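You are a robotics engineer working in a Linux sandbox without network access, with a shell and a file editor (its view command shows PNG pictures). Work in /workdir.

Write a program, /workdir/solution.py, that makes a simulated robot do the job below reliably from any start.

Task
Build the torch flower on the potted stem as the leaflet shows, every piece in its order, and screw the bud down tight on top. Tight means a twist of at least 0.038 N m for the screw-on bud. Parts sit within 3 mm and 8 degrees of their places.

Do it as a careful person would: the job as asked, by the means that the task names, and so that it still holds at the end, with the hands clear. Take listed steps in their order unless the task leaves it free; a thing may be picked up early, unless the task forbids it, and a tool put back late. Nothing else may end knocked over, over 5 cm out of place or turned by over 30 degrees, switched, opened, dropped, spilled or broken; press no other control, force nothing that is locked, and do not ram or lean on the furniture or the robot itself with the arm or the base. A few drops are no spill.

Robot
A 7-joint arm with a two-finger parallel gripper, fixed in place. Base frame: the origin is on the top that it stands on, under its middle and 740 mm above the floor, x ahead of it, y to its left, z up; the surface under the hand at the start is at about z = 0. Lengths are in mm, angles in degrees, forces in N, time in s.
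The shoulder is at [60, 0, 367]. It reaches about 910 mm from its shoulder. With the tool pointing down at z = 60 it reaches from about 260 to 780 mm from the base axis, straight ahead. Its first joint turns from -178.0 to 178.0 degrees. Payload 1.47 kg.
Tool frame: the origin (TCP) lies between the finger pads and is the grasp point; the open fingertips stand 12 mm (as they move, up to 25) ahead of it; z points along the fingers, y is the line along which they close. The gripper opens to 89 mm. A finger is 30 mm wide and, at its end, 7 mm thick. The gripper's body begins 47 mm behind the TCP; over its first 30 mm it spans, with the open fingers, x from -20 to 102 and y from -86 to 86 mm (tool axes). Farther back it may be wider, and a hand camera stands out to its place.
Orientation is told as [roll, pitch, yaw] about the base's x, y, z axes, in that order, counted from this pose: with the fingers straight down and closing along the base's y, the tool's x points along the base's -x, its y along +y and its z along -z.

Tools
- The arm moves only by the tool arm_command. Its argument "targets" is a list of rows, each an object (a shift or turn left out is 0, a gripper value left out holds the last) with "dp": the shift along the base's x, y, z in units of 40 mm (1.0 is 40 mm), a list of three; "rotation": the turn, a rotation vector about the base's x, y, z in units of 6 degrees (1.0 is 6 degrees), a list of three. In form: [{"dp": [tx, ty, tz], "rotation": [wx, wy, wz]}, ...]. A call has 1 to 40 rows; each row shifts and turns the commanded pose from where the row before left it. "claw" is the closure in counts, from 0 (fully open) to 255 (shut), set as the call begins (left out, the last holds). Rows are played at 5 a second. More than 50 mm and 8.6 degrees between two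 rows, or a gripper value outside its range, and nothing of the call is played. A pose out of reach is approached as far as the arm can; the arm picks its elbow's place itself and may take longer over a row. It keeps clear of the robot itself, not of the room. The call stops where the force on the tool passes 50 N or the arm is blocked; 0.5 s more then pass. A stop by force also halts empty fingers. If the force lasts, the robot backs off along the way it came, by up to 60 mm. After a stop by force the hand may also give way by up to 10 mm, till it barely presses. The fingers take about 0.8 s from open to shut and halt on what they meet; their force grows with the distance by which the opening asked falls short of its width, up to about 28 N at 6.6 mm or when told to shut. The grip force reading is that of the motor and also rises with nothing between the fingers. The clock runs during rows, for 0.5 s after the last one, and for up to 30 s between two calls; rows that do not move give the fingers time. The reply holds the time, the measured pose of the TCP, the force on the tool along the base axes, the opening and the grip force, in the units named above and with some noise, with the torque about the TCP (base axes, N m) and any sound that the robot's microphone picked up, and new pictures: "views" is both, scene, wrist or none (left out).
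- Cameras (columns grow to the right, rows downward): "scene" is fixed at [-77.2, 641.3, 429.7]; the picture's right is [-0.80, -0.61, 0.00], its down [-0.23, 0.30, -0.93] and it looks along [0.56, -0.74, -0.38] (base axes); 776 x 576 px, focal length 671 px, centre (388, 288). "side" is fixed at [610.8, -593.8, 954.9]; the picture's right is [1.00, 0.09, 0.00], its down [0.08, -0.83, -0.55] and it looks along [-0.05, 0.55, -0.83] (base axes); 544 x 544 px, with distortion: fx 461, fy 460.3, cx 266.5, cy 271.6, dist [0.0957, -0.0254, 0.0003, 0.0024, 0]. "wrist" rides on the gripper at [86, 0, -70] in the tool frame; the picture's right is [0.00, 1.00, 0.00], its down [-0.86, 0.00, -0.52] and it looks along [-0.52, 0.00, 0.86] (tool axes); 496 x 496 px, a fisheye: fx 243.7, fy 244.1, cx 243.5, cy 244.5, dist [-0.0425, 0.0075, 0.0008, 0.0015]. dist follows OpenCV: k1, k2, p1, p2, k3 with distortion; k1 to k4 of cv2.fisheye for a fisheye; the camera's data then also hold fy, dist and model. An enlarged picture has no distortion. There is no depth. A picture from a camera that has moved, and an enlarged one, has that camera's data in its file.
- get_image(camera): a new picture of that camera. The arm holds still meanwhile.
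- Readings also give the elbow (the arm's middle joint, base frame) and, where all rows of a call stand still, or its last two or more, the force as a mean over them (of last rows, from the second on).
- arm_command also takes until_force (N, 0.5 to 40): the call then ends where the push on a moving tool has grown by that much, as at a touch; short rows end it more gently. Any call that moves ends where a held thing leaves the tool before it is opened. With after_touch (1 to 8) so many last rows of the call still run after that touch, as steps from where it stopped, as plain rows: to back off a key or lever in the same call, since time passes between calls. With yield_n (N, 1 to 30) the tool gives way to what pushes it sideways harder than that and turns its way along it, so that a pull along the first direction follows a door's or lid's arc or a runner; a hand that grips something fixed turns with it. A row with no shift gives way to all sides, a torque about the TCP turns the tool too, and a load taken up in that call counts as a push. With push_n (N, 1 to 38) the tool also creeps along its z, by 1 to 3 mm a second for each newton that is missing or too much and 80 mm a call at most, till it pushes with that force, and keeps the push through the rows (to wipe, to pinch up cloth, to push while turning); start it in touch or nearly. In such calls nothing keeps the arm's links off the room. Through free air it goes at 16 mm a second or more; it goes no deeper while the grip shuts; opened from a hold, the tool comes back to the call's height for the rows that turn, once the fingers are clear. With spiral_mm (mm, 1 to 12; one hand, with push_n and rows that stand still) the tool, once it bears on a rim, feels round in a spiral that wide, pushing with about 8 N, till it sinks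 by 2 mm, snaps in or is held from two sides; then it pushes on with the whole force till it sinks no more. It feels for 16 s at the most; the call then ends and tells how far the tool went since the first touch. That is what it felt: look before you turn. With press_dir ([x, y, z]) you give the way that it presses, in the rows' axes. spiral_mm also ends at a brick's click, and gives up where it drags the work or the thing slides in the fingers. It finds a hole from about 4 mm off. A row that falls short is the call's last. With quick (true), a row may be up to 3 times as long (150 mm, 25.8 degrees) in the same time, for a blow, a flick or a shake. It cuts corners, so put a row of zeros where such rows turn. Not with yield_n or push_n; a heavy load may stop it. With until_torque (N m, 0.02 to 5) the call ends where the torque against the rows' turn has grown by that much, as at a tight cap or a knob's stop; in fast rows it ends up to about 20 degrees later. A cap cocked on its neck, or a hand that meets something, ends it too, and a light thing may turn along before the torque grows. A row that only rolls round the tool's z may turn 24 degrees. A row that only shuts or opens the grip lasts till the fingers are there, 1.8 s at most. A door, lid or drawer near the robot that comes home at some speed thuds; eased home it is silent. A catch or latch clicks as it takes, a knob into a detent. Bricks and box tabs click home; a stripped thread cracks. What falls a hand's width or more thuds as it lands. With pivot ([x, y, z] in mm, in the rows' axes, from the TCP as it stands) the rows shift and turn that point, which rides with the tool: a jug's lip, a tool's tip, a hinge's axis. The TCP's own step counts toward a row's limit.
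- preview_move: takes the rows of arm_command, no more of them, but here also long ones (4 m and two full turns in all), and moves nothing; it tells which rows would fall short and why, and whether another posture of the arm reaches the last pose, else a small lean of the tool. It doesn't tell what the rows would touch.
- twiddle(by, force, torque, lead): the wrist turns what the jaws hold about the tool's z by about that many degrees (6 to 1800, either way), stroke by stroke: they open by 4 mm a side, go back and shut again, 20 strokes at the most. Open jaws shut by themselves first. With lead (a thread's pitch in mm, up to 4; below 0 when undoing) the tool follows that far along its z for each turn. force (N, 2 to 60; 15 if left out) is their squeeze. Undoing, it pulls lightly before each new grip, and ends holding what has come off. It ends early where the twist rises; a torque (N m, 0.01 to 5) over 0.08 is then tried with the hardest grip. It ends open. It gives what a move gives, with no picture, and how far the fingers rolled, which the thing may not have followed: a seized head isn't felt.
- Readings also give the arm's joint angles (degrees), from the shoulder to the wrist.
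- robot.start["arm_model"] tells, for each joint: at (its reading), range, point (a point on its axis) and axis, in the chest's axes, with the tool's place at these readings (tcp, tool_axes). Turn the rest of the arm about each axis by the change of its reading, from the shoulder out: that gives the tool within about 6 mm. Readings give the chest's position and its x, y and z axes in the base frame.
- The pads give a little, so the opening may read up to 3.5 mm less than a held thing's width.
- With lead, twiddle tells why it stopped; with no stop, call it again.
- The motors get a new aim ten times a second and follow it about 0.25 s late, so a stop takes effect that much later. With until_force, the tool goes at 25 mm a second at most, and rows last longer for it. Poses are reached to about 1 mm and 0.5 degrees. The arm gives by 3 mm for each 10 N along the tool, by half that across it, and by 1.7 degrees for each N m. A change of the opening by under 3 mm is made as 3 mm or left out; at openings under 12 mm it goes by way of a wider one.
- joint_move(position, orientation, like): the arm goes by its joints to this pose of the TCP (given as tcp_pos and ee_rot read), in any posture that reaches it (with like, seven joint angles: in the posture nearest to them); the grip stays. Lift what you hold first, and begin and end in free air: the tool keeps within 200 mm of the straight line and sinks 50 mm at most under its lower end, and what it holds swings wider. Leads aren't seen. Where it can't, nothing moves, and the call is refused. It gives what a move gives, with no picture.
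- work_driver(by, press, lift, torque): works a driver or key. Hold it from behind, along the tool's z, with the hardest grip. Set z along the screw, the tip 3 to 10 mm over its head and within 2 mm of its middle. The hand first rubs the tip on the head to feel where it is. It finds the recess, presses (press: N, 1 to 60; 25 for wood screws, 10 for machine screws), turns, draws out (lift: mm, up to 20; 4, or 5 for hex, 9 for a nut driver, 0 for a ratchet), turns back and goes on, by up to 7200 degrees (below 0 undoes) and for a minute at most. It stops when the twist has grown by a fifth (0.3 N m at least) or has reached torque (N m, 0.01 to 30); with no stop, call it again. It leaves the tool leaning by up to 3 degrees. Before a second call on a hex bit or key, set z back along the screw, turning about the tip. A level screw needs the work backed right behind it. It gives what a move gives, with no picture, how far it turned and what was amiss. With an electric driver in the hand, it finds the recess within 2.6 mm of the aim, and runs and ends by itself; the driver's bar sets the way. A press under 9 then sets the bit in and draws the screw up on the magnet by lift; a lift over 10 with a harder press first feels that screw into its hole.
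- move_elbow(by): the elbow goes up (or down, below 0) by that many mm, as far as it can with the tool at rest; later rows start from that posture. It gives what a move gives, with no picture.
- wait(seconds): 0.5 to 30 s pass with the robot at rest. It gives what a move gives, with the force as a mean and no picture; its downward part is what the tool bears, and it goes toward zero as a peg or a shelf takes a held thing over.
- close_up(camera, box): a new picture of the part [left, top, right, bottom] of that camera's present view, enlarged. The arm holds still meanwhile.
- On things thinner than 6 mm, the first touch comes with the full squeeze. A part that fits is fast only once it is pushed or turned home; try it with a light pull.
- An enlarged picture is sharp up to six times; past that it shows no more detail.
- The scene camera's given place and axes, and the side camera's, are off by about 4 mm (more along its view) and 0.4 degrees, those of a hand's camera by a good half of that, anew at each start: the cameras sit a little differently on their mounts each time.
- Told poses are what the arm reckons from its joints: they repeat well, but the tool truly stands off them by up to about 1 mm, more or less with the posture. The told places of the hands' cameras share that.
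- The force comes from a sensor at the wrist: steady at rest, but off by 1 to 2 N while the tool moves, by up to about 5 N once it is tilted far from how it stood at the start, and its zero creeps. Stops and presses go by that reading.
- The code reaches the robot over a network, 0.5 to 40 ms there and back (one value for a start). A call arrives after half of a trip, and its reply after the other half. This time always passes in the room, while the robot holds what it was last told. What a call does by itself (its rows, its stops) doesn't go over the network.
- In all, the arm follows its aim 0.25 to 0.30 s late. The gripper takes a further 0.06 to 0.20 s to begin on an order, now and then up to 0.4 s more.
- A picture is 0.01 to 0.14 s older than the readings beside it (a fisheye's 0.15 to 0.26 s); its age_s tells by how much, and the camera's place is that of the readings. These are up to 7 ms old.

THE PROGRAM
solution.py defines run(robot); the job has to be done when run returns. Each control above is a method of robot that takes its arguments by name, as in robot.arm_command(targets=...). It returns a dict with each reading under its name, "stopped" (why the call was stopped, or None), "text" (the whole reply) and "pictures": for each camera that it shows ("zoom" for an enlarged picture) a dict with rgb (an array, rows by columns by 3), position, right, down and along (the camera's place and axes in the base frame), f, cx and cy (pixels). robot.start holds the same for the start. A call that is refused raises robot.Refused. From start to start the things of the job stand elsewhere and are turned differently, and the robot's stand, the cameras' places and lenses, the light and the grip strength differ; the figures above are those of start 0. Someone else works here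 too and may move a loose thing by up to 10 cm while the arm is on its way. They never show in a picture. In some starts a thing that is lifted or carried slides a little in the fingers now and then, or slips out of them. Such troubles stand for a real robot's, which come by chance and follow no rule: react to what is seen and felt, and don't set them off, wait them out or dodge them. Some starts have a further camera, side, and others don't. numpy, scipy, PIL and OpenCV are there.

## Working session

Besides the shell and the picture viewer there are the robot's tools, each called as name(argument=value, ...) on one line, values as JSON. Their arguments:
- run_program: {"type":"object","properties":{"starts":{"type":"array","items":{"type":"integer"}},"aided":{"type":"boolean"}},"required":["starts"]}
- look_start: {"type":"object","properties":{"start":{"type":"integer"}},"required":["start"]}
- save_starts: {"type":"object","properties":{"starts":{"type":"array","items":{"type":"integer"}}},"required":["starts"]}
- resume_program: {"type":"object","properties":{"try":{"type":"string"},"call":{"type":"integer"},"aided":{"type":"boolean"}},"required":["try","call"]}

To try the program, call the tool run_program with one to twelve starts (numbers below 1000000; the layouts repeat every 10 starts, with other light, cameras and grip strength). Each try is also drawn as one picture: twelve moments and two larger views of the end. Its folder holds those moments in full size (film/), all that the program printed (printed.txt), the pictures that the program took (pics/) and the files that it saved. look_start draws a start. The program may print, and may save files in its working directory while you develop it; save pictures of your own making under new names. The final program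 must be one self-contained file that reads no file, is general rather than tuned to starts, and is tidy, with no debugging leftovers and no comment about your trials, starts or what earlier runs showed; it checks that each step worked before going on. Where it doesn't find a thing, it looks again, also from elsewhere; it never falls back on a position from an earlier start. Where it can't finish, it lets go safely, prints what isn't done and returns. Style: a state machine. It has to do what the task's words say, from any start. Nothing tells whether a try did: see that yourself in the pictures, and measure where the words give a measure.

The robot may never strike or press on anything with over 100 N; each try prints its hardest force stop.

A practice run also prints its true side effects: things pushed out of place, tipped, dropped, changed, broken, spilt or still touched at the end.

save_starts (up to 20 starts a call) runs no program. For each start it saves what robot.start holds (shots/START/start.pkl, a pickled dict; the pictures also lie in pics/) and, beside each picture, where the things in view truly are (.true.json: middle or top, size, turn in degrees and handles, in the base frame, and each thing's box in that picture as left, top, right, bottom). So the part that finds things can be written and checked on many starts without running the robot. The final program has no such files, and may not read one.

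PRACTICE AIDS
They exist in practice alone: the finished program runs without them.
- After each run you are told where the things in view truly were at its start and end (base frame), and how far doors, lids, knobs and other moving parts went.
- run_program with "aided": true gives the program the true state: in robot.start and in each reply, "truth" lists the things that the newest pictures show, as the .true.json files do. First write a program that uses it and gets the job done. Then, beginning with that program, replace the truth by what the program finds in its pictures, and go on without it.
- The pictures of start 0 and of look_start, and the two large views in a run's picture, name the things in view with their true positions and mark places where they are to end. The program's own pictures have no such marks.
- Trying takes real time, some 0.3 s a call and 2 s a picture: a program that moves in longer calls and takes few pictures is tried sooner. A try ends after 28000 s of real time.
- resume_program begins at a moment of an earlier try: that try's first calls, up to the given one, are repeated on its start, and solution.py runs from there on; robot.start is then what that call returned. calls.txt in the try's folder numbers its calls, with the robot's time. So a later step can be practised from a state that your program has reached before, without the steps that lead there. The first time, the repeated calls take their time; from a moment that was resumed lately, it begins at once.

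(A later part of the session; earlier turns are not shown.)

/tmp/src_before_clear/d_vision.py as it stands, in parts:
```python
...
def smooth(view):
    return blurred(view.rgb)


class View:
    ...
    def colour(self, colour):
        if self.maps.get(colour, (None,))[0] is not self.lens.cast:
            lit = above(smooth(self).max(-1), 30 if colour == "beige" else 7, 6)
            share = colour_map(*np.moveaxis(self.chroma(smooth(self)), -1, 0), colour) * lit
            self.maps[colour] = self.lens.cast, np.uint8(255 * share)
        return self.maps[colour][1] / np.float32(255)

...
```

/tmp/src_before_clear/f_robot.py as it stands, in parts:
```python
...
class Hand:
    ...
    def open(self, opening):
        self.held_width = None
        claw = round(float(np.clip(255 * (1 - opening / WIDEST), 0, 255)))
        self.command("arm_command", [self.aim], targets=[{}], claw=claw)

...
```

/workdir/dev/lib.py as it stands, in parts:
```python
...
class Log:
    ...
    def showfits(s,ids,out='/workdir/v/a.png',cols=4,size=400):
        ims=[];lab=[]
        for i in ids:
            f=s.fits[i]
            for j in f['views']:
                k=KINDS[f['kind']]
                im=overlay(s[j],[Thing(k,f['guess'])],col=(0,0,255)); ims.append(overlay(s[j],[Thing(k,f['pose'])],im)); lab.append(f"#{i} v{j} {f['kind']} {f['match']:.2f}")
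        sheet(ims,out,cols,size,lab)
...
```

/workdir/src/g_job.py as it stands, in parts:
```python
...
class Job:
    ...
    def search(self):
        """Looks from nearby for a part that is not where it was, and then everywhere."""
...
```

```bash
cd /workdir && cat src/b_shapes.py
```

```text
# ---------------------------------------------------------------------------------------------
# The kit.  A part's frame has its origin under the hub, z along the bore, x through a petal.
# ---------------------------------------------------------------------------------------------

BORE, THREAD_PITCH = 3.6, 1.0
SOIL, STEM_TOP, POT_RADIUS = 42.0, 237.0, 46.0
BOARD_TOP, BOARD_SIZES = 18.0, ((244, 280), (270, 300))


class Mesh:
    """A surface made of tubes: grids of points whose rings are closed."""

    def __init__(self, tubes):
        quads, edges, neighbours = [], [], []
        vertex_count = quad_count = 0
        for tube in tubes:
            rings, around = tube.shape[:2]
            v = np.arange(rings * around).reshape(rings, around) + vertex_count
            q = np.arange((rings - 1) * around).reshape(rings - 1, around) + quad_count
            w = np.roll(v, -1, 1)
            quads.append(np.dstack([v[:-1], w[:-1], w[1:], v[1:]]).reshape(-1, 4))
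            for edge, beside in (((w[:-1], w[1:]), 1), ((v[1:], w[1:]), 0)):
                edges.append(np.dstack(edge).reshape(-1, 2))
                neighbours.append(np.dstack([q, np.roll(q, -1, beside)]).reshape(-1, 2))
            vertex_count += v.size
            quad_count += q.size
        self.vertices = np.concatenate([tube.reshape(-1, 3) for tube in tubes])
        self.quads, self.edges, self.neighbours = map(np.concatenate, (quads, edges, neighbours))

    def surface(self, spacing):
        """Points that cover the surface evenly."""
        found = []
        for a, b, c, d in self.vertices[self.quads]:
            s, t = (np.linspace(0, 1, int(max(norm(e), norm(f)) * 1.5 / spacing) + 2)
                    for e, f in ((b - a, c - d), (d - a, c - b)))
            s, t = s[:, None, None], t[:, None]
            found.append(((a + s * (b - a)) * (1 - t) + (d + s * (c - d)) * t).reshape(-1, 3))
        found = np.concatenate(found)
        return found[np.unique(np.round(found / spacing), axis=0, return_index=True)[1]]


def spline(knots, count):
    return CubicSpline(np.linspace(0, 1, len(knots)), knots)(np.linspace(0, 1, count))


def revolved(profile, sides=24):
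    radius, z = np.array(profile, float).T[..., None]
    angle = np.linspace(0, 2 * np.pi, sides, endpoint=False)
    return np.dstack([radius * np.cos(angle), radius * np.sin(angle), z + 0 * angle])


def hub(radius, height, sides=24):
    return revolved([(BORE, 0), (radius, 0), (radius, height), (BORE, height), (BORE, 0)], sides)


def petals(count, radii, heights, half_widths, bend, curl):
    """A ring of thin petals; bend wraps them round the axis and curl lifts their edges."""
    r, z, w = spline(np.c_[radii, heights, half_widths + [0]], 11).T[..., None]
    y = w * np.array([-1, -0.5, 0, 0.5, 1, 0.5, 0, -0.5])
    lift = curl * y * y / 100 + np.minimum(w, 1) * 0.15 * np.array([0, 1, 1, 1, 0, -1, -1, -1])
    arc = bend * y / r
    slope = unit(np.gradient(np.c_[r, z], axis=0))
    petal = np.dstack([r - y * np.sin(arc / 2) * np.sinc(arc / 2 / np.pi) - lift * slope[:, 1:],
                       y * np.sinc(arc / np.pi), z + lift * slope[:, :1]])
    return [petal @ turn(UP, 360 * k / count)[:3, :3].T for k in range(count)]


def ribbons(knots, count):
    """A band that stands on edge along a curve, and its mirror image."""
    line = spline(knots, count)
    side = unit(np.gradient(line, axis=0))[:, ::-1] * [0.15, -0.15]
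    band = np.stack([np.c_[line + s * side, np.full(count, z)]
                     for s, z in ((1, 2.2), (1, 9.8), (-1, 9.8), (-1, 2.2))], 1)
    ends = band.mean(1, keepdims=True).repeat(4, 1)
    band = np.concatenate([ends[:1], band, ends[-1:]])
    return [band, band * [-1, 1, 1]]


class Kind:
    """One sort of part.

    colour, tint: its colour family and its usual log chroma.
    rise:         what it adds to the height of the stack.
    folds:        how often it repeats in a turn (0: it is round).
    grips:        where the pads may bear: (half width, lowest z, highest z, headings of the hand).
    two_way:      it is the same after half a turn about its y.
    soft:         it gives in a grip.
    """

    def __init__(self, name, tubes, colour, tint=None, rise=0, folds=0, grips=(), two_way=False,
                 soft=False):
        self.name, self.colour, self.tint, self.rise = name, colour, tint, rise
        self.folds, self.grips, self.two_way, self.soft = folds, grips, two_way, soft
        self.mesh = Mesh(tubes)
        self.radius = norm(self.mesh.vertices[:, :2]).max()
        self.height = self.mesh.vertices[:, 2].max()
        self.middle = self.height / 2 * UP
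        self.extent = norm(self.mesh.vertices - self.middle).max()
        self.cell = self.extent / 14
        self.points = self.mesh.surface(min(2.0, 0.7 * self.cell))

    def squeezed(self, along, opening):
        """The same part as it looks between fingers that close along a direction."""
        if not self.soft:
            return self
        other, share = copy.copy(self), 1 - min(1, opening / (2 * self.grips[0][0]))
        other.mesh = copy.copy(self.mesh)
        other.mesh.vertices = self.mesh.vertices @ (np.eye(3) - share * np.outer(along, along))
        return other


ALL_ROUND = np.arange(0, 360, 15)

MOSS = Kind("moss disc", [hub(27, 9, 40)], "green", (-0.21, -1.45), 9, 0,
            [(27, 0, 9, ALL_ROUND)], two_way=True)
BOW = Kind("ribbon bow",
           [hub(7, 12), *ribbons([(3.1, -5.2), (11.4, -13.1), (15.9, -24.9)], 6),
            *ribbons([(6.5, 2.4), (14.9, 9.9), (22, 11.9), (30.4, 8), (32.9, 2), (31, -4.6),
                      (24.8, -6), (15.3, -3.6), (6, -1.1)], 17)],
           "yellow", (0.28, -1.8), 12, 1,
           [(33.2, 2.2, 9.8, np.array([90, 270])), (10.5, 2.2, 12, np.array([0, 180]))],
           two_way=True)
LEAVES = Kind("leaf pair",
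              [hub(8, 14), *petals(2, [6.9, 20.3, 32.9, 46.1, 59.3, 72.3],
                                   [3.5, 7.9, 12, 15.7, 15.5, 12.8],
                                   [1.9, 12.2, 14.8, 13.8, 9.2], 0, -0.2)],
              "green", (-0.51, -2.3), 14, 2, [(8, 0, 14, ALL_ROUND)])
SLEEVE = Kind("stem sleeve", [hub(6.85, 16)], "green", (-0.63, -1.9), 16, 0,
              [(6.85, 0, 16, ALL_ROUND)], two_way=True)
CALYX = Kind("calyx",
             [hub(8, 12), *petals(5, [7, 10.3, 14.2, 17.7, 20.6, 24.4],
                                  [1.7, 3.7, 5.8, 7.5, 7.8, 7.4],
                                  [1.1, 4.5, 5.9, 5.5, 3.9], 0.3, 0.8)],
             "green", (-0.64, -2.2), 12, 5, [(8, 0, 12, ALL_ROUND)])
LARGE_WHORL = Kind("large whorl",
                   [hub(8, 15), *petals(7, [7, 19, 29, 40.3, 50.7, 60.2],
                                        [2, 4, 6.2, 6.3, 4.9, 1.6],
                                        [3, 9.5, 12.5, 13.2, 10], 0.3, 1.2)],
                   "pink", (2.45, 2.1), 15, 7, [(8, 0, 15, ALL_ROUND)])
MEDIUM_WHORL = Kind("medium whorl",
                    [hub(8, 15), *petals(7, [7, 16, 25.4, 34.8, 43.5, 52.2],
                                         [2, 4.9, 7.2, 9.8, 12.1, 11.2],
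                                         [3, 8, 11.5, 12.2, 9.6], 0.2, 0.6)],
                    "pink", (2.87, 2.4), 15, 7, [(8, 0, 15, ALL_ROUND)])
SMALL_WHORL = Kind("small whorl",
                   [hub(8, 15), *petals(6, [7, 15.8, 24.5, 32.2, 37.8, 43.2],
                                        [2.1, 3.4, 7.6, 13.3, 19.1, 22.1],
                                        [3.1, 8.3, 11.5, 12.1, 9.5], 0.4, 1.6)],
                   "pink", (2.52, 1.14), 15, 6, [(8, 0, 15, ALL_ROUND)])
WIDE_CUP = Kind("wide petal cup",
                [hub(8, 15), *petals(6, [7, 16.2, 22.8, 25.5, 27, 29.5],
                                     [2.3, 5.5, 12.3, 18.3, 25.6, 33.1],
                                     [4, 11, 14, 14.1, 10.4], 0.8, 0.1)],
                "pink", (1.73, 0.78), 15, 6, [(26.7, 17, 28, np.arange(0, 360, 60))], soft=True)
MEDIUM_CUP = Kind("medium petal cup",
                  [hub(8, 15), *petals(6, [7, 13.9, 19.2, 21.7, 22.9, 25.3],
                                       [2.3, 5.2, 11.8, 18.5, 26.1, 34.1],
                                       [4, 9.3, 12.8, 12.2, 8.8], 0.9, -0.2)],
                  "pink", (0.65, 0.12), 15, 6, [(22.7, 17, 28, np.arange(0, 360, 60))], soft=True)
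NARROW_CUP = Kind("narrow petal cup",
                  [hub(8, 15), *petals(5, [7, 12.8, 16.5, 18.1, 18.9, 20.8],
                                       [2.1, 5.3, 12.2, 18.9, 26.1, 34.1],
                                       [5, 10.1, 12.5, 12.3, 8.7], 1, -0.3)],
                  "beige", (0.17, -0.24), 15, 5, [(20, 17, 28, np.arange(18, 360, 36))], soft=True)
BUD = Kind("screw-on bud",
           [revolved([(0, 8), (3, 8), (3, 0), (7.5, 0), *zip(
               spline([7.5, 12.3, 12.9, 13, 11.3, 6.8, 0], 13), np.linspace(11.7, 56.8, 13))])],
           "pink", (1.0, 0.33), 0, 0, [(13.2, 20, 38, ALL_ROUND)])

POT = Kind("pot", [revolved([(0, 0), (36.6, 0), (41.9, 31.9), (POT_RADIUS, 31.9), (POT_RADIUS, 41),
                             (44.1, SOIL), (0, SOIL)], 40)], "clay")


def stem_above(low):
    shaft = [(3, z) for z in np.linspace(low, STEM_TOP - 2.1, 12)]
    return Kind("stem", [revolved([(0, low), *shaft, (1.8, STEM_TOP), (0, STEM_TOP)])], "stem")


def board_top(halves):
    corners = np.array([(1, 1), (-1, 1), (-1, -1), (1, -1)]) * halves
    rim = np.linspace(corners, np.roll(corners, -1, 0), 20, endpoint=False, axis=1).reshape(-1, 2)
    rings = [np.c_[(1 - abs(s)) * rim, np.full(len(rim), BOARD_TOP + s / 20)]
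             for s in np.linspace(1, -1, 15)]
    return Kind("board", [np.array(rings)], "wood")


STEM = stem_above(SOIL)

# The leaflet: the pieces from the soil up, each with its turn about the stem from the bow's.
LEAFLET = [(MOSS, 0), (BOW, 0), (LEAVES, 0), (SLEEVE, 0), (LEAVES, 90), (SLEEVE, 0), (CALYX, 0),
           (LARGE_WHORL, 28.6), (MEDIUM_WHORL, 3), (SMALL_WHORL, 55.5), (WIDE_CUP, 23.5),
           (MEDIUM_CUP, 48), (NARROW_CUP, 26), (BUD, 0)]


class Thing:
    """A part and where it is."""

    def __init__(self, kind, where):
        self.kind, self.pose = kind, where

    @property
    def middle(self):
        return carry(self.pose, self.kind.middle[None])[0]

    @property
    def points(self):
        return carry(self.pose, self.kind.points)
```

```bash
cd /workdir && cat > /tmp/a.py <<'E'
exec(open('/workdir/dev/lib.py').read())
L=Log('046_start113')
for i in range(298,312):
    f=L.fits[i]; print(i,f['kind'],round(f['match'],2),f['views'],f['pose'][:3,3])
L.showfits([300,308,309,310],cols=3,size=440)
E
python /tmp/a.py; cat dev/dbg.py | head -90; sed -n 326,345p src/g_job.py
```

```text
298 leaf pair 0.92 [221] [ 278.33 -383.17  242.54]
299 leaf pair 0.93 [222, 223] [ 277.9  -383.9    91.85]
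300 stem sleeve 0.68 [224] [ 483.61 -233.6    -2.9 ]
301 stem sleeve 0.68 [226] [ 315.24 -465.58  262.36]
302 stem sleeve 0.69 [226] [ 315.45 -465.46  262.65]
303 stem sleeve 0.53 [226] [ 311.3  -467.75  257.09]
304 stem sleeve 0.34 [226] [ 314.81 -465.67  250.62]
305 stem sleeve 0.69 [226] [ 316.23 -465.06  262.94]
306 stem sleeve 0.68 [226] [ 314.81 -465.82  260.42]
307 stem sleeve 0.29 [226] [ 317.41 -464.34  252.72]
308 stem sleeve 0.85 [226] [ 313.11 -466.75  260.01]
309 stem 0.95 [225, 227] [ 277.56 -383.54   -0.21]
310 stem sleeve 0.65 [228, 229] [ 276.53 -384.5   107.65]
311 stem sleeve 0.64 [228, 229] [ 277.77 -383.26  115.95]


# ======================= development logging =======================
import resource, pickle, time, traceback, io, zlib, base64
np.set_printoptions(precision=1, suppress=True, linewidth=200)
LOG = open('log.txt', 'w'); FITS = []; VIEWS = []; TRUTH = {}; J = [None]
def say(*a):
    print(*a, file=LOG, flush=True)
def f1(x): return np.round(np.asarray(x, float), 1).tolist()
class Spy:
    def __init__(s, robot): s.r = robot; s.start = robot.start; s.Refused = robot.Refused; s.n = 0
    def __getattr__(s, name):
        def call(**k):
            short = {a: (len(b) if a == 'targets' else f1(b) if isinstance(b, list) else b) for a, b in k.items() if a not in ('orientation', 'camera', 'box')}
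            try: r = getattr(s.r, name)(**k)
            except s.Refused as e:
                say('   !REFUSED', name, short, e); raise
            s.n += 1
            if r.get('truth'): TRUTH['now'] = r['truth']
            if name not in ('get_image', 'close_up'):
                extra = [l for l in r['text'].split('\n') if l and not l.startswith(('time', 'tcp_pos', 'ee_rot', 'force', 'torque', 'grip_w', 'grasp_f', 'joint a', 'elbow', 'chest', 'joints allow', 'mean force', 'force stops so', 'stops so'))]
                say(f"   c{s.n} {r['time']:.0f}s {name[:5]}", short, r['tcp_pos'], 'F', r['force'], 'T', r['torque'][2], 'w', r['grip_width'], np.round(r['joint angles']).astype(int).tolist(), *(['!', r['stopped']] if r['stopped'] else []), *extra)
            return r
        return call
_command = Hand.command
def command(self, control, course, **k):
    r = _command(self, control, course, **k)
    if J[0] and J[0].state_name == 'thread':
        j = J[0]; say('     off', f1(self.tool[:3, 3] - self.aim[:3, 3]), f'{angle_between(self.tool, self.aim):.1f}deg base', f1((self.tool @ j.held)[:3, 3] - j.pot[:3, 3]), 'aimbase', f1((self.aim @ j.held)[:2, 3] - j.pot[:2, 3]), f'tilt {tilt(self.tool @ j.held):.1f}')
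    return r
Hand.command = command
_view = Hand.view
def view(self, picture):
    v = _view(self, picture); v.id = len(VIEWS); v.truth = TRUTH.get('now')
    VIEWS.append(dict(pic={**picture, 'rgb': cv2.imencode('.png', picture['rgb'])[1]}, tool=v.tool, opening=v.opening, truth=v.truth, state=J[0] and J[0].state_name))
    return v
Hand.view = view
def true_err(t, truth):
    c = [u for u in truth or [] if u['name'] == t.kind.name or (t.kind.name in ('stem', 'pot') and 'pot' in u['name'])]
    if not c: return ''
    u = min(c, key=lambda u: norm(u['centre'] - t.middle)); e = t.middle - u['centre']
    if t.kind.name in ('stem', 'pot'): return f"err{f1(e[:2])}"
    ti = tilt(t.pose); y = heading(t.pose)
    return f"err{f1(e)} tilt {ti:.1f}/{u['tilt']} " + (f"yawerr {wrap(y - u['yaw'], 360 / t.kind.folds):.1f}" if t.kind.folds and ti < 20 else '')
_fit = Fit.__init__
def fit(self, kind, guess, views, reach, spread=(15, 15, 15, 10, 10, 10), others=(), frame=np.eye(4)):
    _fit(self, kind, guess, views, reach, spread, others, frame)
    st = J[0].state_name
    FITS.append(dict(state=st, n=len(J[0].stack), kind=kind.name, guess=guess, pose=self.pose, views=[v.id for v in views], match=self.match, reach=reach, spread=spread, frame=frame, others=[(o.kind.name, o.pose) for o in others]))
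    if st not in ('survey', 'search') or kind.name in ('pot', 'stem'):
        say(f'  fit#{len(FITS) - 1} {kind.name} {self.match:.2f} moved {f1(self.middle - Thing(kind, guess).middle)} {angle_between(guess, self.pose):.1f}deg', true_err(self, views[-1].truth if views else None))
Fit.__init__ = fit
_find = find_part
def find_part(kind, views, others, around=None, enough=0.6):
    t0 = time.time(); f = _find(kind, views, others, around, enough)
    truth = sum([v.truth or [] for v in views], [])
    say('  found', kind.name, *((f'{f.match:.2f}', f1(f.middle), true_err(f, truth)) if f else ('NONE',)), f'{time.time() - t0:.1f}s')
    return f
SEQ = []; SNAPS = []
ALLKINDS = {k.name: k for k in [*(k for k, _ in LEAFLET), POT, STEM]}
def freeze(job):
    class P(pickle.Pickler):
        def persistent_id(s, o):
            if isinstance(o, Kind): return ('kind', o.name)
            if isinstance(o, Spy): return ('robot',)
            if isinstance(o, State): return ('state', o.name)
            if isinstance(o, Grasps): return next(('grasps', k.name, i) for k in (job.plan.thing.kind,) for i, g in enumerate(grasps_of(k)) if g is o)
        def reducer_override(s, o):
            if isinstance(o, type) and o.__module__ == Job.__module__: return (eval, (f'__import__("builtins").CLS["{o.__name__}"]',))
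            return NotImplemented
    h = job.hand; keep = h.reading, h.fisheye.rgb, h.fisheye.maps
    h.reading = {k: v for k, v in h.reading.items() if k not in ('pictures', 'truth')}; h.fisheye.rgb = None; h.fisheye.maps = {}
    b = io.BytesIO(); P(b).dump(job); h.reading, h.fisheye.rgb, h.fisheye.maps = keep
    return zlib.compress(b.getvalue(), 1)
def thaw(data, robot):
    import builtins; builtins.CLS = globals()
    class U(pickle.Unpickler):
        def persistent_load(s, p): return robot if p[0] == 'robot' else ALLKINDS[p[1]] if p[0] == 'kind' else State[p[1]] if p[0] == 'state' else grasps_of(ALLKINDS[p[1]])[min(p[2], len(ALLKINDS[p[1]].grips) - 1)]
    return U(io.BytesIO(zlib.decompress(data))).load()
def wrap_state(name):
    inner = getattr(Job, name)
    def outer(self):
        if len(self.stack) >= globals().get('STOP_AT', 99): return State.END
        self.state_name = name; say(f'{name.upper()} {len(self.stack)} {self.kind.name if len(self.stack) < 14 else ""} real {time.time() - T0:.0f}s'); SEQ.append((len(self.stack), name))
        if name in ('choose', 'adjust', 'screw', 'search', 'thread', 'carry', 'survey'): SNAPS.append((self.hand.robot.n, name, len(self.stack), freeze(self)))
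        try: r = inner(self)
        except Exception as e:
            say('  !EXC', repr(e)); SEQ.append((len(self.stack), type(e).__name__.upper())); raise
        if name in ('choose', 'clear') and r is State.REACH and not self.plan.to_stem: say('  ASIDE', self.plan.cost, self.plan.jaws.width, f1(self.plan.pick[:3, 3]), f1(self.plan.home[:3, 3]))
        elif name in ('choose', 'adjust') and self.plan and r not in (State.SEARCH, State.CLEAR) and self.plan.to_stem:
        self.loose.remove(self.chosen)
        self.tried.append(plan.pick)
        lifted = raised(hand.tool, 14)
        points = carry(lifted, np.r_[carry(self.held, self.chosen.kind.points), plan.jaws.skin])
        out = Room(0 * self.fixed, self.pieces).way_out(points)
        if hand.feel([(lifted, 4), (shifted(lifted, out), 5)], 12):
            return State.SET_DOWN
        if plan.to_stem:
            return State.CARRY
        plan.thing = Thing(self.chosen.kind, plan.home @ self.held)
        plan.pick, plan.over_pick = plan.home, plan.over_home
        return State.SET_DOWN

    def set_down(self):
        """Lays the part back where it came from, or where the arm stands if it cannot get there."""
        hand, plan = self.hand, self.plan
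        if distance(hand.tool, plan.pick) > 30 or angle_between(hand.tool, plan.pick) > 10:
            with contextlib.suppress(Blocked):
                self.go(raised(backed_off(plan.pick), 25), plan.over_pick)
                hand.feel([(raised(plan.pick, 25), 5)])
```

View /workdir/v/a.png

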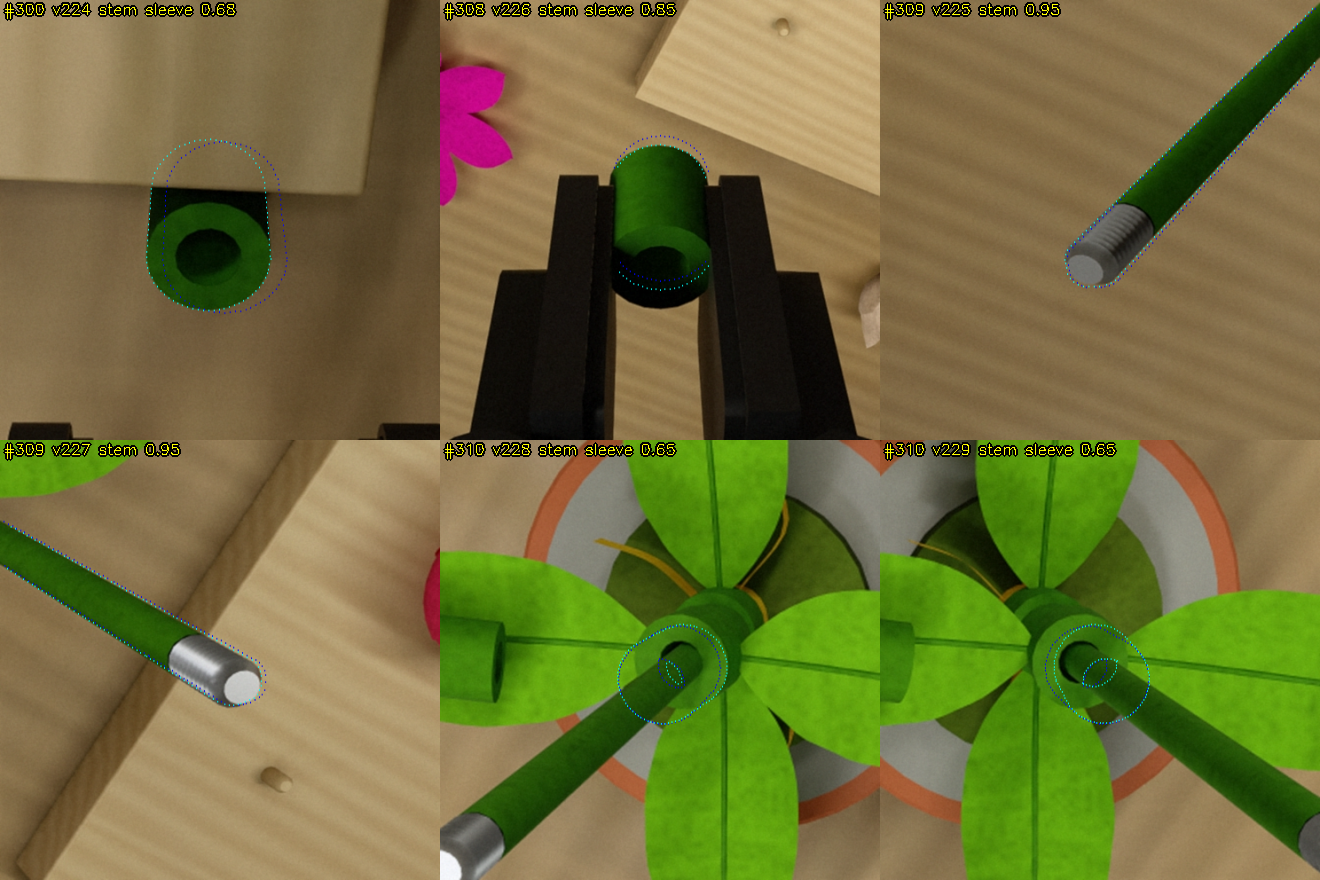

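```bash
cd /workdir && sed -n 1,400p src/d_vision.py
```

```text
# ---------------------------------------------------------------------------------------------
# Seeing.  Parts are found by colour, then their meshes are drawn onto the pictures' edges.
# ---------------------------------------------------------------------------------------------

WOOD = np.array([0.18, -0.35])
CLOTH, WALL = 85.0, 1000.0  # the heights given to what is neither wood nor a part


def above(value, level, softness):
    return np.clip((value - level) / softness + 0.5, 0, 1)


def colour_map(a, b, colour):
    """How well the log chroma a (red to green) and b (blue to green) suit a colour family."""
    off_wood = b + 1.95 * a
    if colour == "green":
        return above(-a, -0.02, 0.15) * above(-off_wood, 0.5, 0.3) * above(-b, 0.1, 0.2)
    if colour == "yellow":
        return above(a, 0.02, 0.1) * above(-off_wood, 0.42, 0.3)
    if colour == "pink":
        return above(off_wood, 0.65, 0.3) * above(b, -0.25, 0.2)
    if colour == "beige":
        return (above(off_wood, 0.05, 0.06) * above(-off_wood, -0.5, 0.2) * above(a, 0.085, 0.04)
                * above(a + b, -0.115, 0.08) * above(-a, -0.33, 0.08))
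    if colour == "clay":
        return above(a, 0.45, 0.2) * above(-b, 0.25, 0.2) * above(off_wood, 0.3, 0.2)
    if colour == "pot":
        soil = above(-abs(a + 0.02), -0.11, 0.06) * above(-abs(b + 0.06), -0.15, 0.08)
        return np.maximum(colour_map(a, b, "clay"), soil)
    if colour == "stem":
        return np.maximum(colour_map(a, b, "green"), above(b, -0.2, 0.15) * above(-a, -0.2, 0.1))
    if colour == "blue":
        return above(b - a, 0.15, 0.1) * above(b, 0, 0.1)
    return above(a, 0.07, 0.04) * above(-b, 0.21, 0.06) * above(-abs(off_wood), -0.35, 0.1)


def sample(image, pixels):
    pixels = pixels.astype(np.float32)
    return cv2.remap(image, pixels[..., 0], pixels[..., 1], cv2.INTER_LINEAR)


def disc(radius):
    return cv2.getStructuringElement(cv2.MORPH_ELLIPSE, (2 * int(radius) + 1,) * 2)


class Lens:
    """What is learnt about the hand camera: its true seat and its colour cast."""

    def __init__(self):
        self.seat, self.cast, self.calibrated = np.eye(4), np.zeros(2), False

    def learn_cast(self, views):
        wood = np.concatenate([v.chroma(smooth(v))[v.colour("wood") * v.unhidden() > 0.5]
                               for v in views])
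        if len(wood):
            self.cast = self.cast + np.median(wood, 0) - WOOD


def blurred(rgb):
    return cv2.GaussianBlur(rgb.astype(np.float32), (0, 0), 0.8)


@functools.lru_cache(12)
def smooth(view):
    return blurred(view.rgb)


class View:
    """A picture of the hand camera, with the tool's pose and opening when it was taken."""

    def __init__(self, picture, tool, opening, lens):
        self.rgb, self.tool, self.opening, self.lens = picture["rgb"], tool, opening, lens
        self.size = np.array(self.rgb.shape[1::-1])
        self.focal = np.array([picture["f"], picture.get("fy", picture["f"])])
        self.centre = np.array([picture["cx"], picture["cy"]]) - 0.5
        fisheye = picture.get("model") == "fisheye"
        self.fisheye = np.r_[picture["dist"][::-1], 1] if fisheye else None
        self.maps = {}

    @property
    def pose(self):
        return self.tool @ CAMERA @ self.lens.seat

    @property
    def eye(self):
        return self.pose[:3, 3]

    def project(self, points):
        where = self.pose
        p = (points - where[:3, 3]) @ where[:3, :3]
        if self.fisheye is None:
            return p[..., :2] / np.maximum(p[..., 2:], 1) * self.focal + self.centre
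        off_axis = norm(p[..., :2]) + 1e-9
        angle = np.arctan2(off_axis, p[..., 2])
        scale = angle * np.polyval(self.fisheye, angle ** 2) / off_axis
        return p[..., :2] * scale[..., None] * self.focal + self.centre

    def rays(self, pixels):
        p = (pixels - self.centre) / self.focal
        depth = np.ones(p.shape[:-1])
        if self.fisheye is not None:
            angle = off_axis = norm(p) + 1e-9
            for _ in range(6):
                angle = off_axis / np.polyval(self.fisheye, angle ** 2)
            depth = off_axis / np.tan(angle)
        return unit(np.concatenate([p, depth[..., None]], -1)) @ self.pose[:3, :3].T

    def on_level(self, pixels, z):
        rays = self.rays(pixels)
        return self.eye + rays * (z - self.eye[2]) / np.minimum(rays[..., 2:], -0.05)

    def pixel_size(self, point):
        across = unit(np.cross(point - self.eye, self.pose[:3, 0]))
        return 1 / (norm(self.project(point + across) - self.project(point)) + 1e-9)

    def chroma(self, rgb):
        log = np.log(rgb + 4)
        return log[..., ::2] - log[..., 1:2] - self.lens.cast.astype(np.float32)

    def colour(self, colour):
        if self.maps.get(colour, (None,))[0] is not self.lens.cast:
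            lit = above(smooth(self).max(-1), 30 if colour == "beige" else 7, 6)
            share = colour_map(*np.moveaxis(self.chroma(smooth(self)), -1, 0), colour) * lit
            self.maps[colour] = self.lens.cast, np.uint8(255 * share)
        return self.maps[colour][1] / np.float32(255)

    def behind_hand(self, points):
        return behind_hand(carry(inverse(self.tool), points), self.opening,
                           (CAMERA @ self.lens.seat)[:3, 3])

    def unhidden(self):
        """The pixels that show the room and not the hand."""
        if "room" not in self.maps:
            rays = self.rays(lattice(*(np.arange(2, n, 4) for n in self.size)))
            shown = ~self.behind_hand(self.eye + 300 * rays) & (rays @ self.pose[:3, 2] > 0.5)
            shown = cv2.erode(shown.reshape(self.size[0] // 4, -1).T.astype(np.uint8), disc(1))
            self.maps["room"] = cv2.resize(shown, tuple(self.size))
        return self.maps["room"]

    def shows(self, point):
        return sample(self.unhidden(), self.project(point)[None, None])[0, 0] > 0.5

    def silhouette(self, mesh, where):
        """The mesh's pixels, the places of its vertices and which of its quads face one way."""
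        pixels = self.project(carry(where, mesh.vertices))
        corners = pixels[mesh.quads]
        one, other = corners[:, 2] - corners[:, 0], corners[:, 3] - corners[:, 1]
        facing = one[:, 0] * other[:, 1] > one[:, 1] * other[:, 0]
        mask = np.zeros(self.size[::-1], np.uint8)
        near = (corners.max(1) > 0).all(1) & (corners.min(1) < self.size).all(1)
        for quad in np.round(np.clip(corners[facing & near], -2000, 2000) * 16).astype(np.int32):
            cv2.fillConvexPoly(mask, quad, 1, cv2.LINE_8, 4)
        return mask, pixels, facing

    def covered_by(self, things):
        bits = np.packbits(np.zeros(self.size[::-1], np.uint8))
        for thing in things:
            key = (thing.kind.name, thing.pose.tobytes())
            if key not in self.maps:
                self.maps[key] = np.packbits(self.silhouette(thing.kind.mesh, thing.pose)[0])
            bits |= self.maps[key]
        mask = np.unpackbits(bits, count=self.size.prod()).reshape(self.size[::-1])
        return cv2.dilate(mask, disc(3))


def behind_hand(points, opening, eye=CAMERA[:3, 3]):
    """Which points, given in the tool's frame, the hand hides from its camera."""
    way = points - eye + 1e-9
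    hidden = np.zeros(points.shape[:-1], bool)
    for low, high in np.concatenate([finger_boxes(opening), BODY_BOXES[:2]]):
        a, b = (low - 0.7 - eye) / way, (high + 0.7 - eye) / way
        enter, leave = np.minimum(a, b).max(-1), np.maximum(a, b).min(-1)
        hidden |= (enter < leave) & (enter > 0) & (enter < 1)
    return hidden


def outline(view, mesh, where, blocked):
    """Visible points of a mesh's outline, with their pixels and outward normals."""
    mask, pixels, facing = view.silhouette(mesh, where)
    turning = np.flatnonzero(facing[mesh.neighbours[:, 0]] != facing[mesh.neighbours[:, 1]])
    runs = np.diff(pixels[mesh.edges[turning]], axis=1)[:, 0]
    lengths = np.minimum(norm(runs), 2000) + 1e-9
    ends = np.cumsum(lengths)
    marks = np.arange(1, lengths.sum(), np.clip(math.sqrt(mask.sum()) / 25, 2, 6))
    i = np.searchsorted(ends, marks)
    back = ((ends[i] - marks) / lengths[i])[:, None]
    first, second = mesh.vertices[mesh.edges[turning[i]].T]
    points = carry(where, first * back + second * (1 - back))
    at, normals = view.project(points), unit(runs[i][:, ::-1] * [1, -1])
    inward = pixels[mesh.quads[mesh.neighbours[turning[i]]]].mean((1, 2)) - at
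    normals *= -np.sign(np.sum(normals * inward, -1, keepdims=True))
    sides = [np.clip(np.round(at + step * normals), 0, view.size - 1) for step in (2.2, -2.0)]
    outer, inner = (tuple(side.astype(int).T[::-1]) for side in sides)
    seen = ((at > 4) & (at < view.size - 5)).all(1) & (mask[inner] > mask[outer])
    seen &= (blocked[outer] == 0) & ~view.behind_hand(points)
    return points[seen], at[seen], normals[seen]


def edge_planes(view, kind, where, reach, blocked):
    """Looks for the picture's edge within reach (mm) of each point of the outline.

    Returns rows of: the point, the direction in which its edge was sought, how far away it
    lies (mm), how plain it is (0 to 1) and the size of a pixel there.
    """
    points, at, normals = outline(view, kind.mesh, where, blocked)
    if len(points) < 5:
        return np.zeros((0, 9))
    pull = np.stack([np.sum((view.project(points + 0.1 * e) - at) * normals, -1) * 10
                     for e in np.eye(3)], -1)
    pixel = 1 / (norm(pull) + 1e-9)
    span = max(2, math.ceil(reach / np.median(pixel))) + 3
    steps = np.arange(-span, span + 1.0)
    lines = at[:, None] + normals[:, None] * steps[:, None]
    side = normals[:, None, ::-1] * [1.2, -1.2]
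    profile = sum(sample(smooth(view), lines + k * side) for k in (-1, 0, 1)) / 3
    slope = norm(profile[:, 2:] - profile[:, :-2])
    before, here, after = slope[:, :-2], slope[:, 1:-1], slope[:, 2:]
    colour = sample(view.colour(kind.colour), lines)
    inside, outside = colour[:, :-4], colour[:, 4:]
    suits = 0.04 + 0.3 * inside + 0.66 * np.maximum(inside - outside, 0)
    plain = ((here >= before) & (here > after)) * here / (here + 8) * suits
    best = np.arange(len(at)), (plain * np.exp(-(steps[2:-2] / (span - 2)) ** 2)).argmax(1)
    bulge = np.minimum(before[best] - 2 * here[best] + after[best], -1e-6)
    offset = steps[2:-2][best[1]] + np.clip((before[best] - after[best]) / (2 * bulge), -0.5, 0.5)
    return np.c_[points, unit(pull), offset * pixel, plain[best], pixel]


def robust_step(columns, rows, reach, known, spread):
    """The change of the unknowns that best closes the gaps, heeding what is known of them."""
    gaps, noise = rows[:, 6], np.hypot(0.25, 0.7 * rows[:, 8])
    step = np.zeros(len(known))
    for _ in range(4):
        miss = (gaps - columns @ step) / np.maximum(0.35 * reach, noise)
        weight = rows[:, 7] / (3 * noise ** 2 * (1 + miss ** 2))
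        step = np.linalg.solve(columns.T @ (columns * weight[:, None]) + np.diag(spread ** -2.0),
                               columns.T @ (weight * gaps) - known / spread ** 2)
    return step


class Fit(Thing):
    """A part's pose, drawn onto the edges of pictures from a guess.

    spread: how far the guess may be off, as turns (degrees) and shifts (mm) along the frame's axes.
    match:  the share of the visible outline that lies on an edge of the part's colour.
    Each of several pictures may be off by a little shift of its own, as the arm's readings are.
    """

    def __init__(self, kind, guess, views, reach, spread, others=(), frame=np.eye(4)):
        super().__init__(kind, guess)
        start, axes, self.match = self.middle, frame[:3, :3], 0.0
        slack = [0.2 + norm(start - view.eye) / 1000 if views[1:] else 0.01 for view in views]
        spread = np.r_[np.radians(spread[:3]), spread[3:], np.repeat(slack, 3)]
        blocked, shifts = [view.covered_by(others) for view in views], np.zeros((len(views), 3))
        for reach in np.geomspace(reach, 0.6, 4 + int(reach)):
            found = [edge_planes(view, kind, shifted(self.pose, shift), reach, mask)
                     for view, shift, mask in zip(views, shifts, blocked)]
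            if sum(map(len, found)) < 12:
                self.match = 0.0
                return
            rows, middle = np.concatenate(found), self.middle
            columns = np.c_[np.cross(rows[:, :3] - middle, rows[:, 3:6]) @ axes,
                            rows[:, 3:6] @ axes, block_diag(*(edges[:, 3:6] for edges in found))]
            known = np.r_[rotation_vector(self.pose[:3, :3] @ guess[:3, :3].T) @ axes,
                          (middle - start) @ axes, shifts.ravel()]
            step = robust_step(columns, rows, reach, known, spread)
            self.pose = (pose(middle + axes @ step[3:6], rotation(axes @ step[:3]))
                         @ shifted(self.pose, -middle))
            shifts += step[6:].reshape(-1, 3)
            close = np.abs(rows[:, 6] - columns @ step) < 0.4 + 0.7 * rows[:, 8]
            self.match = np.mean(close * np.minimum(rows[:, 7] / 0.15, 1))


def match_of(fit):
    return fit.match


def upright_fit(spread, rise=0.01):
    """The spread for a thing that stands upright."""
    return 0.01, 0.01, 0.01, spread, spread, rise


def calibrate(lens, pot, sightings):
    """Finds the camera's true seat, and the pot, from pictures of the stem and the pot."""
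    total = np.zeros(8)
    spread = np.r_[[math.radians(0.3)] * 3, [2.5] * 3, 10, 10]
    for reach in (7, 5, 4, 3, 2, 1, 0.6, 0.5):
        rows, columns = [], []
        for kind, view in sightings:
            found = edge_planes(view, kind, pot, reach, view.covered_by(()))
            ways, axes = found[:, 3:6], view.pose[:3, :3]
            rows.append(found)
            columns.append(np.c_[-np.cross(found[:, :3] - view.eye, ways) @ axes,
                                 -ways @ axes, ways[:, :2]])
        rows, columns = np.concatenate(rows), np.concatenate(columns)
        step = robust_step(columns, rows, reach, total, spread)
        total += step
        lens.seat, pot = pose(total[3:6], rotation(total[:3])), shifted(pot, (*step[6:], 0))
    return pot


def blobs(view, colour, others=()):
    """Patches of a colour on the wood: (middle, radius, area, log chroma of their pixels)."""
    room = view.unhidden() * (1 - view.covered_by(others))
    colour_share = view.colour(colour) * room
    if colour == "beige":
        colour_share = cv2.blur(colour_share, (7, 7))
    mask = (colour_share > 0.5).astype(np.uint8)
    count, labels, stats, _ = cv2.connectedComponentsWithStats(cv2.dilate(mask, disc(2)))
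    found = []
    for label in range(1, count):
        x, y, width, height, area = stats[label]
        if area < 30:
            continue
        window = np.s_[max(y - 8, 0):y + height + 8, max(x - 8, 0):x + width + 8]
        own = (labels[window] == label).astype(np.uint8)
        ring = (cv2.dilate(own, disc(6)) - cv2.dilate(own, disc(2))) * room[window]
        on_wood = np.sum(ring * view.colour("wood")[window]) / (ring.sum() + 1)
        if on_wood < 0.1:
            continue
        rows, columns = np.nonzero(own & mask[window])
        points = view.on_level(np.c_[columns + window[1].start, rows + window[0].start], 22)
        middle = (points.min(0) + points.max(0)) / 2
        area = len(points) * view.pixel_size(middle) ** 2
        radius = norm(points - middle).max()
        faint = area < 300 or np.sum(ring * colour_share[window]) > 0.17 * ring.sum()
        least = 40 if on_wood > 0.4 else 1200 if colour in ("pink", "green") else math.inf
        if least < area < 30000 and not (colour == "beige" and faint):
            chroma = view.chroma(blurred(view.rgb[window]))[rows, columns]
            found.append((middle, radius, area, chroma))
    return found


def worth_enlarging(view, known, around):
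    """Balls (middle, radius) that hold the patches which may be parts or the pot."""
    sizes = {"green": (0, 200), "yellow": (0, 70), "pink": (0, 250), "beige": (11, 45),
             "pot": (35, 90)}
    patches = [middle for colour, (least, most) in sizes.items()
               for middle, radius, _, _ in blobs(view, colour, known if colour != "pot" else ())
               if least < radius < most and norm((middle - view.eye)[:2]) < 520
               and (around is None or norm((middle - around)[:2]) < 220)]
    patches, tiles = np.reshape(patches, (-1, 3)), []
    while len(patches) and len(tiles) < 9:
        together = norm(patches[:, None] - patches) < 100
        group = together[(together.sum(1) - norm(patches - view.eye) / 1000).argmax()]
        middle = (patches[group].min(0) + patches[group].max(0)) / 2
        tiles.append((middle, norm(patches[group] - middle).max() + 70))
        patches = patches[~group]
    return tiles


def orientations(kind):
    """Turns that cover every way in which a part may lie."""
    count = np.arange(300)
    lean, towards = np.degrees(np.arccos(1 - count / 149.6)), count * 137.508
    keep = lean < (95 if kind.two_way else 181)
    tips = turn(np.c_[np.cos(np.radians(towards)), np.sin(np.radians(towards)), 0 * lean], lean)
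    yaws = np.arange(0, 360 / kind.folds - 1, 12 if kind.folds < 3 else 15) if kind.folds else [0]
    return (tips[keep, None] @ turn(UP, yaws)).reshape(-1, 4, 4) @ pose(-kind.middle)


def guesses(kind, views, middle, radius, others):
    """The poses around a place whose silhouettes best cover the part's colour in all views."""
    side, cell = 32, kind.cell
    across = np.arange(-radius, radius, max(cell, 2.0))
    places = lattice(middle[0] + across, middle[1] + across, np.arange(5, 48, max(cell, 2.0)))
    half = int((1.42 * radius + 30) / cell) + side // 2 + 2
    frames, votes = [], 0
    for view in views:
        away = unit(middle - view.eye)
        frame = pose(view.eye, squared_up([view.pose[:3, 0] - away * (away @ view.pose[:3, 0]),
                                           np.cross(away, view.pose[:3, 0]), away]))
        depth = norm(middle - view.eye)
        steps = (np.arange(4 * half) + 0.5 - 2 * half) * cell / 2
        pixels = view.project(carry(frame, lattice(steps, steps, [depth]))).reshape(4 * half, -1, 2)
        valid = view.unhidden() * (1 - view.covered_by(others))
        evidence = cv2.resize(sample((2 * view.colour(kind.colour) - 1) * valid, pixels),
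                              (2 * half, 2 * half), interpolation=cv2.INTER_AREA)
        local = carry(inverse(frame), places)
        spots = np.round(local[:, :2] / local[:, 2:] * depth / cell).astype(int) + half
        spots = np.clip(spots, side // 2, 2 * half - side // 2 - 1)
        votes = votes + cv2.dilate(evidence, disc(2))[spots[:, 0], spots[:, 1]]
        frames.append((frame, depth, evidence, spots))
    likely = np.flatnonzero(votes > max(0.75 * np.max(votes), 0.9))
    if not len(likely):
        return []
    turns = orientations(kind)
    likely = likely[::1 + len(likely) * len(turns) // 12_000_000]
    points = np.float32(kind.points[::1 + len(kind.points) // 900])
    scores = 0
    for frame, depth, evidence, spots in frames:
        local = carry(np.float32(inverse(frame) @ pose(middle) @ turns), points)
        cells = local[..., :2] / local[..., 2:] * float(depth / cell) + side / 2
        cells = np.clip(cells, 0, side - 1)
        shapes = np.zeros((len(turns), side, side), np.float32)
        shapes[(np.arange(len(turns))[:, None], *cells.astype(np.int8).transpose(2, 0, 1))] = 1
        shapes = shapes.reshape(-1, side)
        grown = cv2.dilate(shapes, np.ones((3, 3)))
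        shapes = (shapes + cv2.erode(grown, np.ones((3, 3)))) / 2
        corners, which = np.unique(spots[likely] - side // 2, axis=0, return_inverse=True)
```

```bash
cd /workdir && python dev/lg.py 046_start113 "CHOOSE 5" "CHOOSE 6" | grep "     off" | cut -c1-200 | head -12; cat dev/lg.py; cat dev/probes2.py
```

```text
     off [0.4,-0.2,0.2] 0.2deg base [0.3,-0.2,262.2] aimbase [0.0,0.0] tilt 0.2
     off [-0.2,-0.4,0.3] 0.2deg base [-0.5,-0.2,242.3] aimbase [-0.3,0.2] tilt 0.2
     off [0.0,0.3,0.0] 0.2deg base [-0.3,0.5,232.8] aimbase [-0.3,0.2] tilt 0.2
     off [0.1,0.6,-0.4] 0.2deg base [-0.2,0.8,234.9] aimbase [-0.3,0.2] tilt 0.2
     off [0.1,0.1,0.6] 0.2deg base [-0.0,-0.5,235.9] aimbase [-0.1,-0.6] tilt 0.2
     off [-0.1,-0.1,0.0] 0.2deg base [-0.2,-0.7,232.7] aimbase [-0.1,-0.6] tilt 0.2
     off [0.2,-0.1,-0.1] 0.2deg base [0.1,-0.7,235.1] aimbase [-0.1,-0.6] tilt 0.2
     off [-0.3,0.4,-0.4] 0.2deg base [-0.5,0.5,234.8] aimbase [-0.1,0.0] tilt 0.2
     off [-0.3,0.0,-0.0] 0.2deg base [-0.5,0.1,232.7] aimbase [-0.1,0.0] tilt 0.2
     off [-0.2,0.0,-0.0] 0.2deg base [-0.4,0.1,235.2] aimbase [-0.1,0.0] tilt 0.2
     off [-0.7,0.3,-0.1] 0.2deg base [-0.5,0.2,235.1] aimbase [0.3,-0.1] tilt 0.2
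     off [0.4,0.2,0.0] 0.2deg base [0.6,0.1,233.2] aimbase [0.3,-0.1] tilt 0.2
import sys,re,glob
f=sorted(glob.glob(f'/workdir/runs/{sys.argv[1]}*'))[-1]+'/log.txt'
a=sys.argv[2] if len(sys.argv)>2 else '.'; b=sys.argv[3] if len(sys.argv)>3 else 'ZZZ'; calls=len(sys.argv)>4
on=False; out=[]; cur=''
for l in open(f):
    l=l.rstrip()
    if on and re.search(b,l): break
    if re.search(a,l): on=True
    if not on: continue
    l=re.sub(r' joints allow a turn.*| mean force: \[[^]]*\]|\'targets\': |\'position\': |, \'like\': \[[^]]*\]|\'| real \d+s|; the commanded pose.*','',l)
    l=l.replace('the force on the tool changed by as much as was asked','force').replace('until_force: ','uf').replace('stopped in ','').replace(', ',',')
    if l.startswith('   c'):
        if not calls and ' ! ' not in l: continue
        if not (calls and sys.argv[4]=='j'): l=re.sub(r' \[-?\d+(,-?\d+){6}\]','',l)
    m=re.match(r'  fit#\d+ (.*?) (\d\.\d\d) ',l)
    if m and out:
        p=re.match(r'  fit#\d+ (.*?) (\d\.\d\d) ',out[-1])
        if p and p.group(1)==m.group(1):
            if float(m.group(2))>float(p.group(2)): out[-1]=l
            continue
    out.append(l[:190])
s=''
for l in out:
    if re.match(r'[A-Z_]+ \d',l):
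        s+=('\n'+l if l.startswith('CHOOSE') else ' |'+l.split()[0])
    else: s+='\n'+l
print(s)
import re,sys,glob
for f in sorted(sum([glob.glob(f'/workdir/runs/{a}*/log.txt') for a in sys.argv[1:]],[])):
    st=None;Z=[];prev=''
    for l in open(f):
        if l[0].isupper():
            if st and len(Z)>5: print(f.split('/')[-2][4:],st,'tilt',tl,'|',' '.join(Z))
            st=l.split()[1] if l.startswith('THREAD') else None; Z=[]
        elif st and l.startswith('     off') and 'until_force' in prev and '!' in prev:
            b=eval(re.search(r'base (\[.*?\])',l)[1]); Z.append(f'{b[2]-237:.1f}'); tl=l.split()[-1]
        prev=l
```

```bash
cd /workdir && cat > /tmp/a.py <<'E'
import re,sys,glob,collections
rows=[]
for f in sorted(glob.glob('/workdir/runs/0[34]*/log.txt')):
    st=None;Z=[];prev=''
    for l in open(f):
        if l[0].isupper():
            if st is not None: rows.append((f.split('/')[-2],st,Z,l.split()[0]))
            st=int(l.split()[1]) if l.startswith('THREAD') else None; Z=[]
        elif st is not None and l.startswith('     off') and "'until_force': 3.5" in prev:
            b=eval(re.search(r'base (\[.*?\])',l)[1]); Z.append((round(b[2]-237,1),'!' in prev))
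        prev=l
print(len(rows))
h=collections.Counter()
for r in rows:
    for z,c in r[2]:
        if c and r[1]!=13: h[round(z)]+=1
print(sorted(h.items()))
print('ended caught or odd:')
for r in rows:
    if r[1]!=13 and r[2] and (r[2][-1][1] or any(c and -8.5<z<-3.0 for z,c in r[2])): print(r[0],r[1],r[3],' '.join(f"{z}{'' if c else '*'}" for z,c in r[2]))
E
python /tmp/a.py; cat > /tmp/b.py <<'E'
exec(open('/workdir/dev/lib.py').read())
L=Log('046_start113'); v=L[226]; s=smooth(v); k=v.size[0]/440
for y in range(225,320,8): print(y, s[int(y*k),int(222*k)], v.colour('green')[int(y*k),int(222*k)], s[int(y*k),int(130*k)])
E
python /tmp/b.py
```

```text
463
[(-14, 55), (-13, 64), (-12, 124), (-11, 31), (-10, 21), (-9, 1), (-5, 2), (-4, 17), (-3, 4), (-2, 28), (-1, 49), (0, 7), (1, 4), (2, 2)]
ended caught or odd:
040_start84 6 RELEASE -1.8 -1.2 -1.3 -1.6 -1.5 -1.5 -1.3 -1.5 -1.6 -1.4 -1.3 -1.4 -1.4 -1.9 -12.2 -12.5
042_start100 5 RELEASE -4.7 -4.6 -17.2*
042_start102 2 RELEASE 1.2 -9.9 -9.6 -9.6 -9.6 -9.9 -9.7 -9.8 -9.7 -9.6 -9.8 -9.7 -10.1 -9.7 -9.7 -9.7
042_start102 6 RELEASE -11.9 -11.7 -11.9 -11.6 -11.7 -11.6 -11.7 -11.6 -11.7 -11.6 -11.7 -11.6 -11.8 -11.7 -11.6 -11.7
043_start104 10 RELEASE -3.6 -3.0 -13.2 -13.3 -13.5 -13.2 -13.5 -16.6*
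043_start105 12 RELEASE -11.1 -11.3 -11.7 -11.6 -11.7 -12.0 -12.5 -13.1 -13.1 -12.9 -13.1 -13.1 -13.3 -13.2 -13.2 -13.3
043_start107 10 RELEASE -12.5 -12.4 -12.9 -12.9 -12.9 -12.9 -13.1 -12.8 -13.1 -13.2 -13.1 -13.1 -13.3 -13.6 -13.4 -13.6
044_start108 12 RELEASE -10.8 -11.2 -11.9 -12.1 -11.8 -12.2 -12.3 -12.6 -12.0 -12.3 -12.4 -12.3 -12.5 -12.5 -12.3 -12.7
044_start110 12 RELEASE -11.5 -11.6 -11.6 -11.5 -12.0 -12.3 -12.4 -12.3 -12.7 -12.6 -12.6 -12.7 -12.9 -12.7 -12.6 -12.8
044_start111 2 RELEASE -13.9 -14.0 -14.1 -13.9 -13.8 -13.8 -13.9 -13.9 -14.1 -13.9 -13.9 -13.9 -13.9 -13.8 -13.8 -13.9
044_start111 12 RELEASE -12.3 -12.4 -13.3 -13.6 -13.6 -13.9 -13.8 -14.0 -13.7 -14.1 -14.0 -13.8 -13.8 -14.1 -14.0 -14.1
046_start113 0 RELEASE -2.0 -1.3 -12.5 -12.2 -12.3 -12.3 -12.3 -12.5 -12.2 -12.3 -12.3 -12.3 -12.3 -12.4 -12.5 -12.4
046_start113 5 RELEASE -4.2 -4.3 -4.3 -3.8 -4.2 -4.2 -4.3 -4.1 -3.9 -4.1 -4.3 -3.8 -4.2 -4.3 -3.9 -4.2
225 [27.84 74.88  4.63] 1.0 [21.43 15.93 10.3 ]
233 [29.05 76.44  5.27] 1.0 [22.07 15.99 12.74]
241 [26.52 72.04  6.06] 1.0 [21.67 17.37 13.07]
249 [ 2.51 10.21  1.16] 1.0 [20.02 15.85 10.46]
257 [ 2.6  10.74  0.57] 1.0 [22.99 18.91 14.28]
265 [0.91 7.82 0.28] 0.63529414 [21.16 16.43 11.33]
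273 [2.19 9.27 0.28] 0.8784314 [19.02 15.26 10.58]
281 [0.7  7.57 0.21] 0.5921569 [20.32 15.89 11.78]
289 [4.23 9.28 2.12] 0.8784314 [21.31 17.3  14.16]
297 [0.47 1.95 0.82] 0.0 [19.86 16.16 11.7 ]
305 [0.44 0.91 0.1 ] 0.0 [20.86 16.15 13.2 ]
313 [154.95 128.05  82.95] 0.0 [20.09 16.8  11.79]
```

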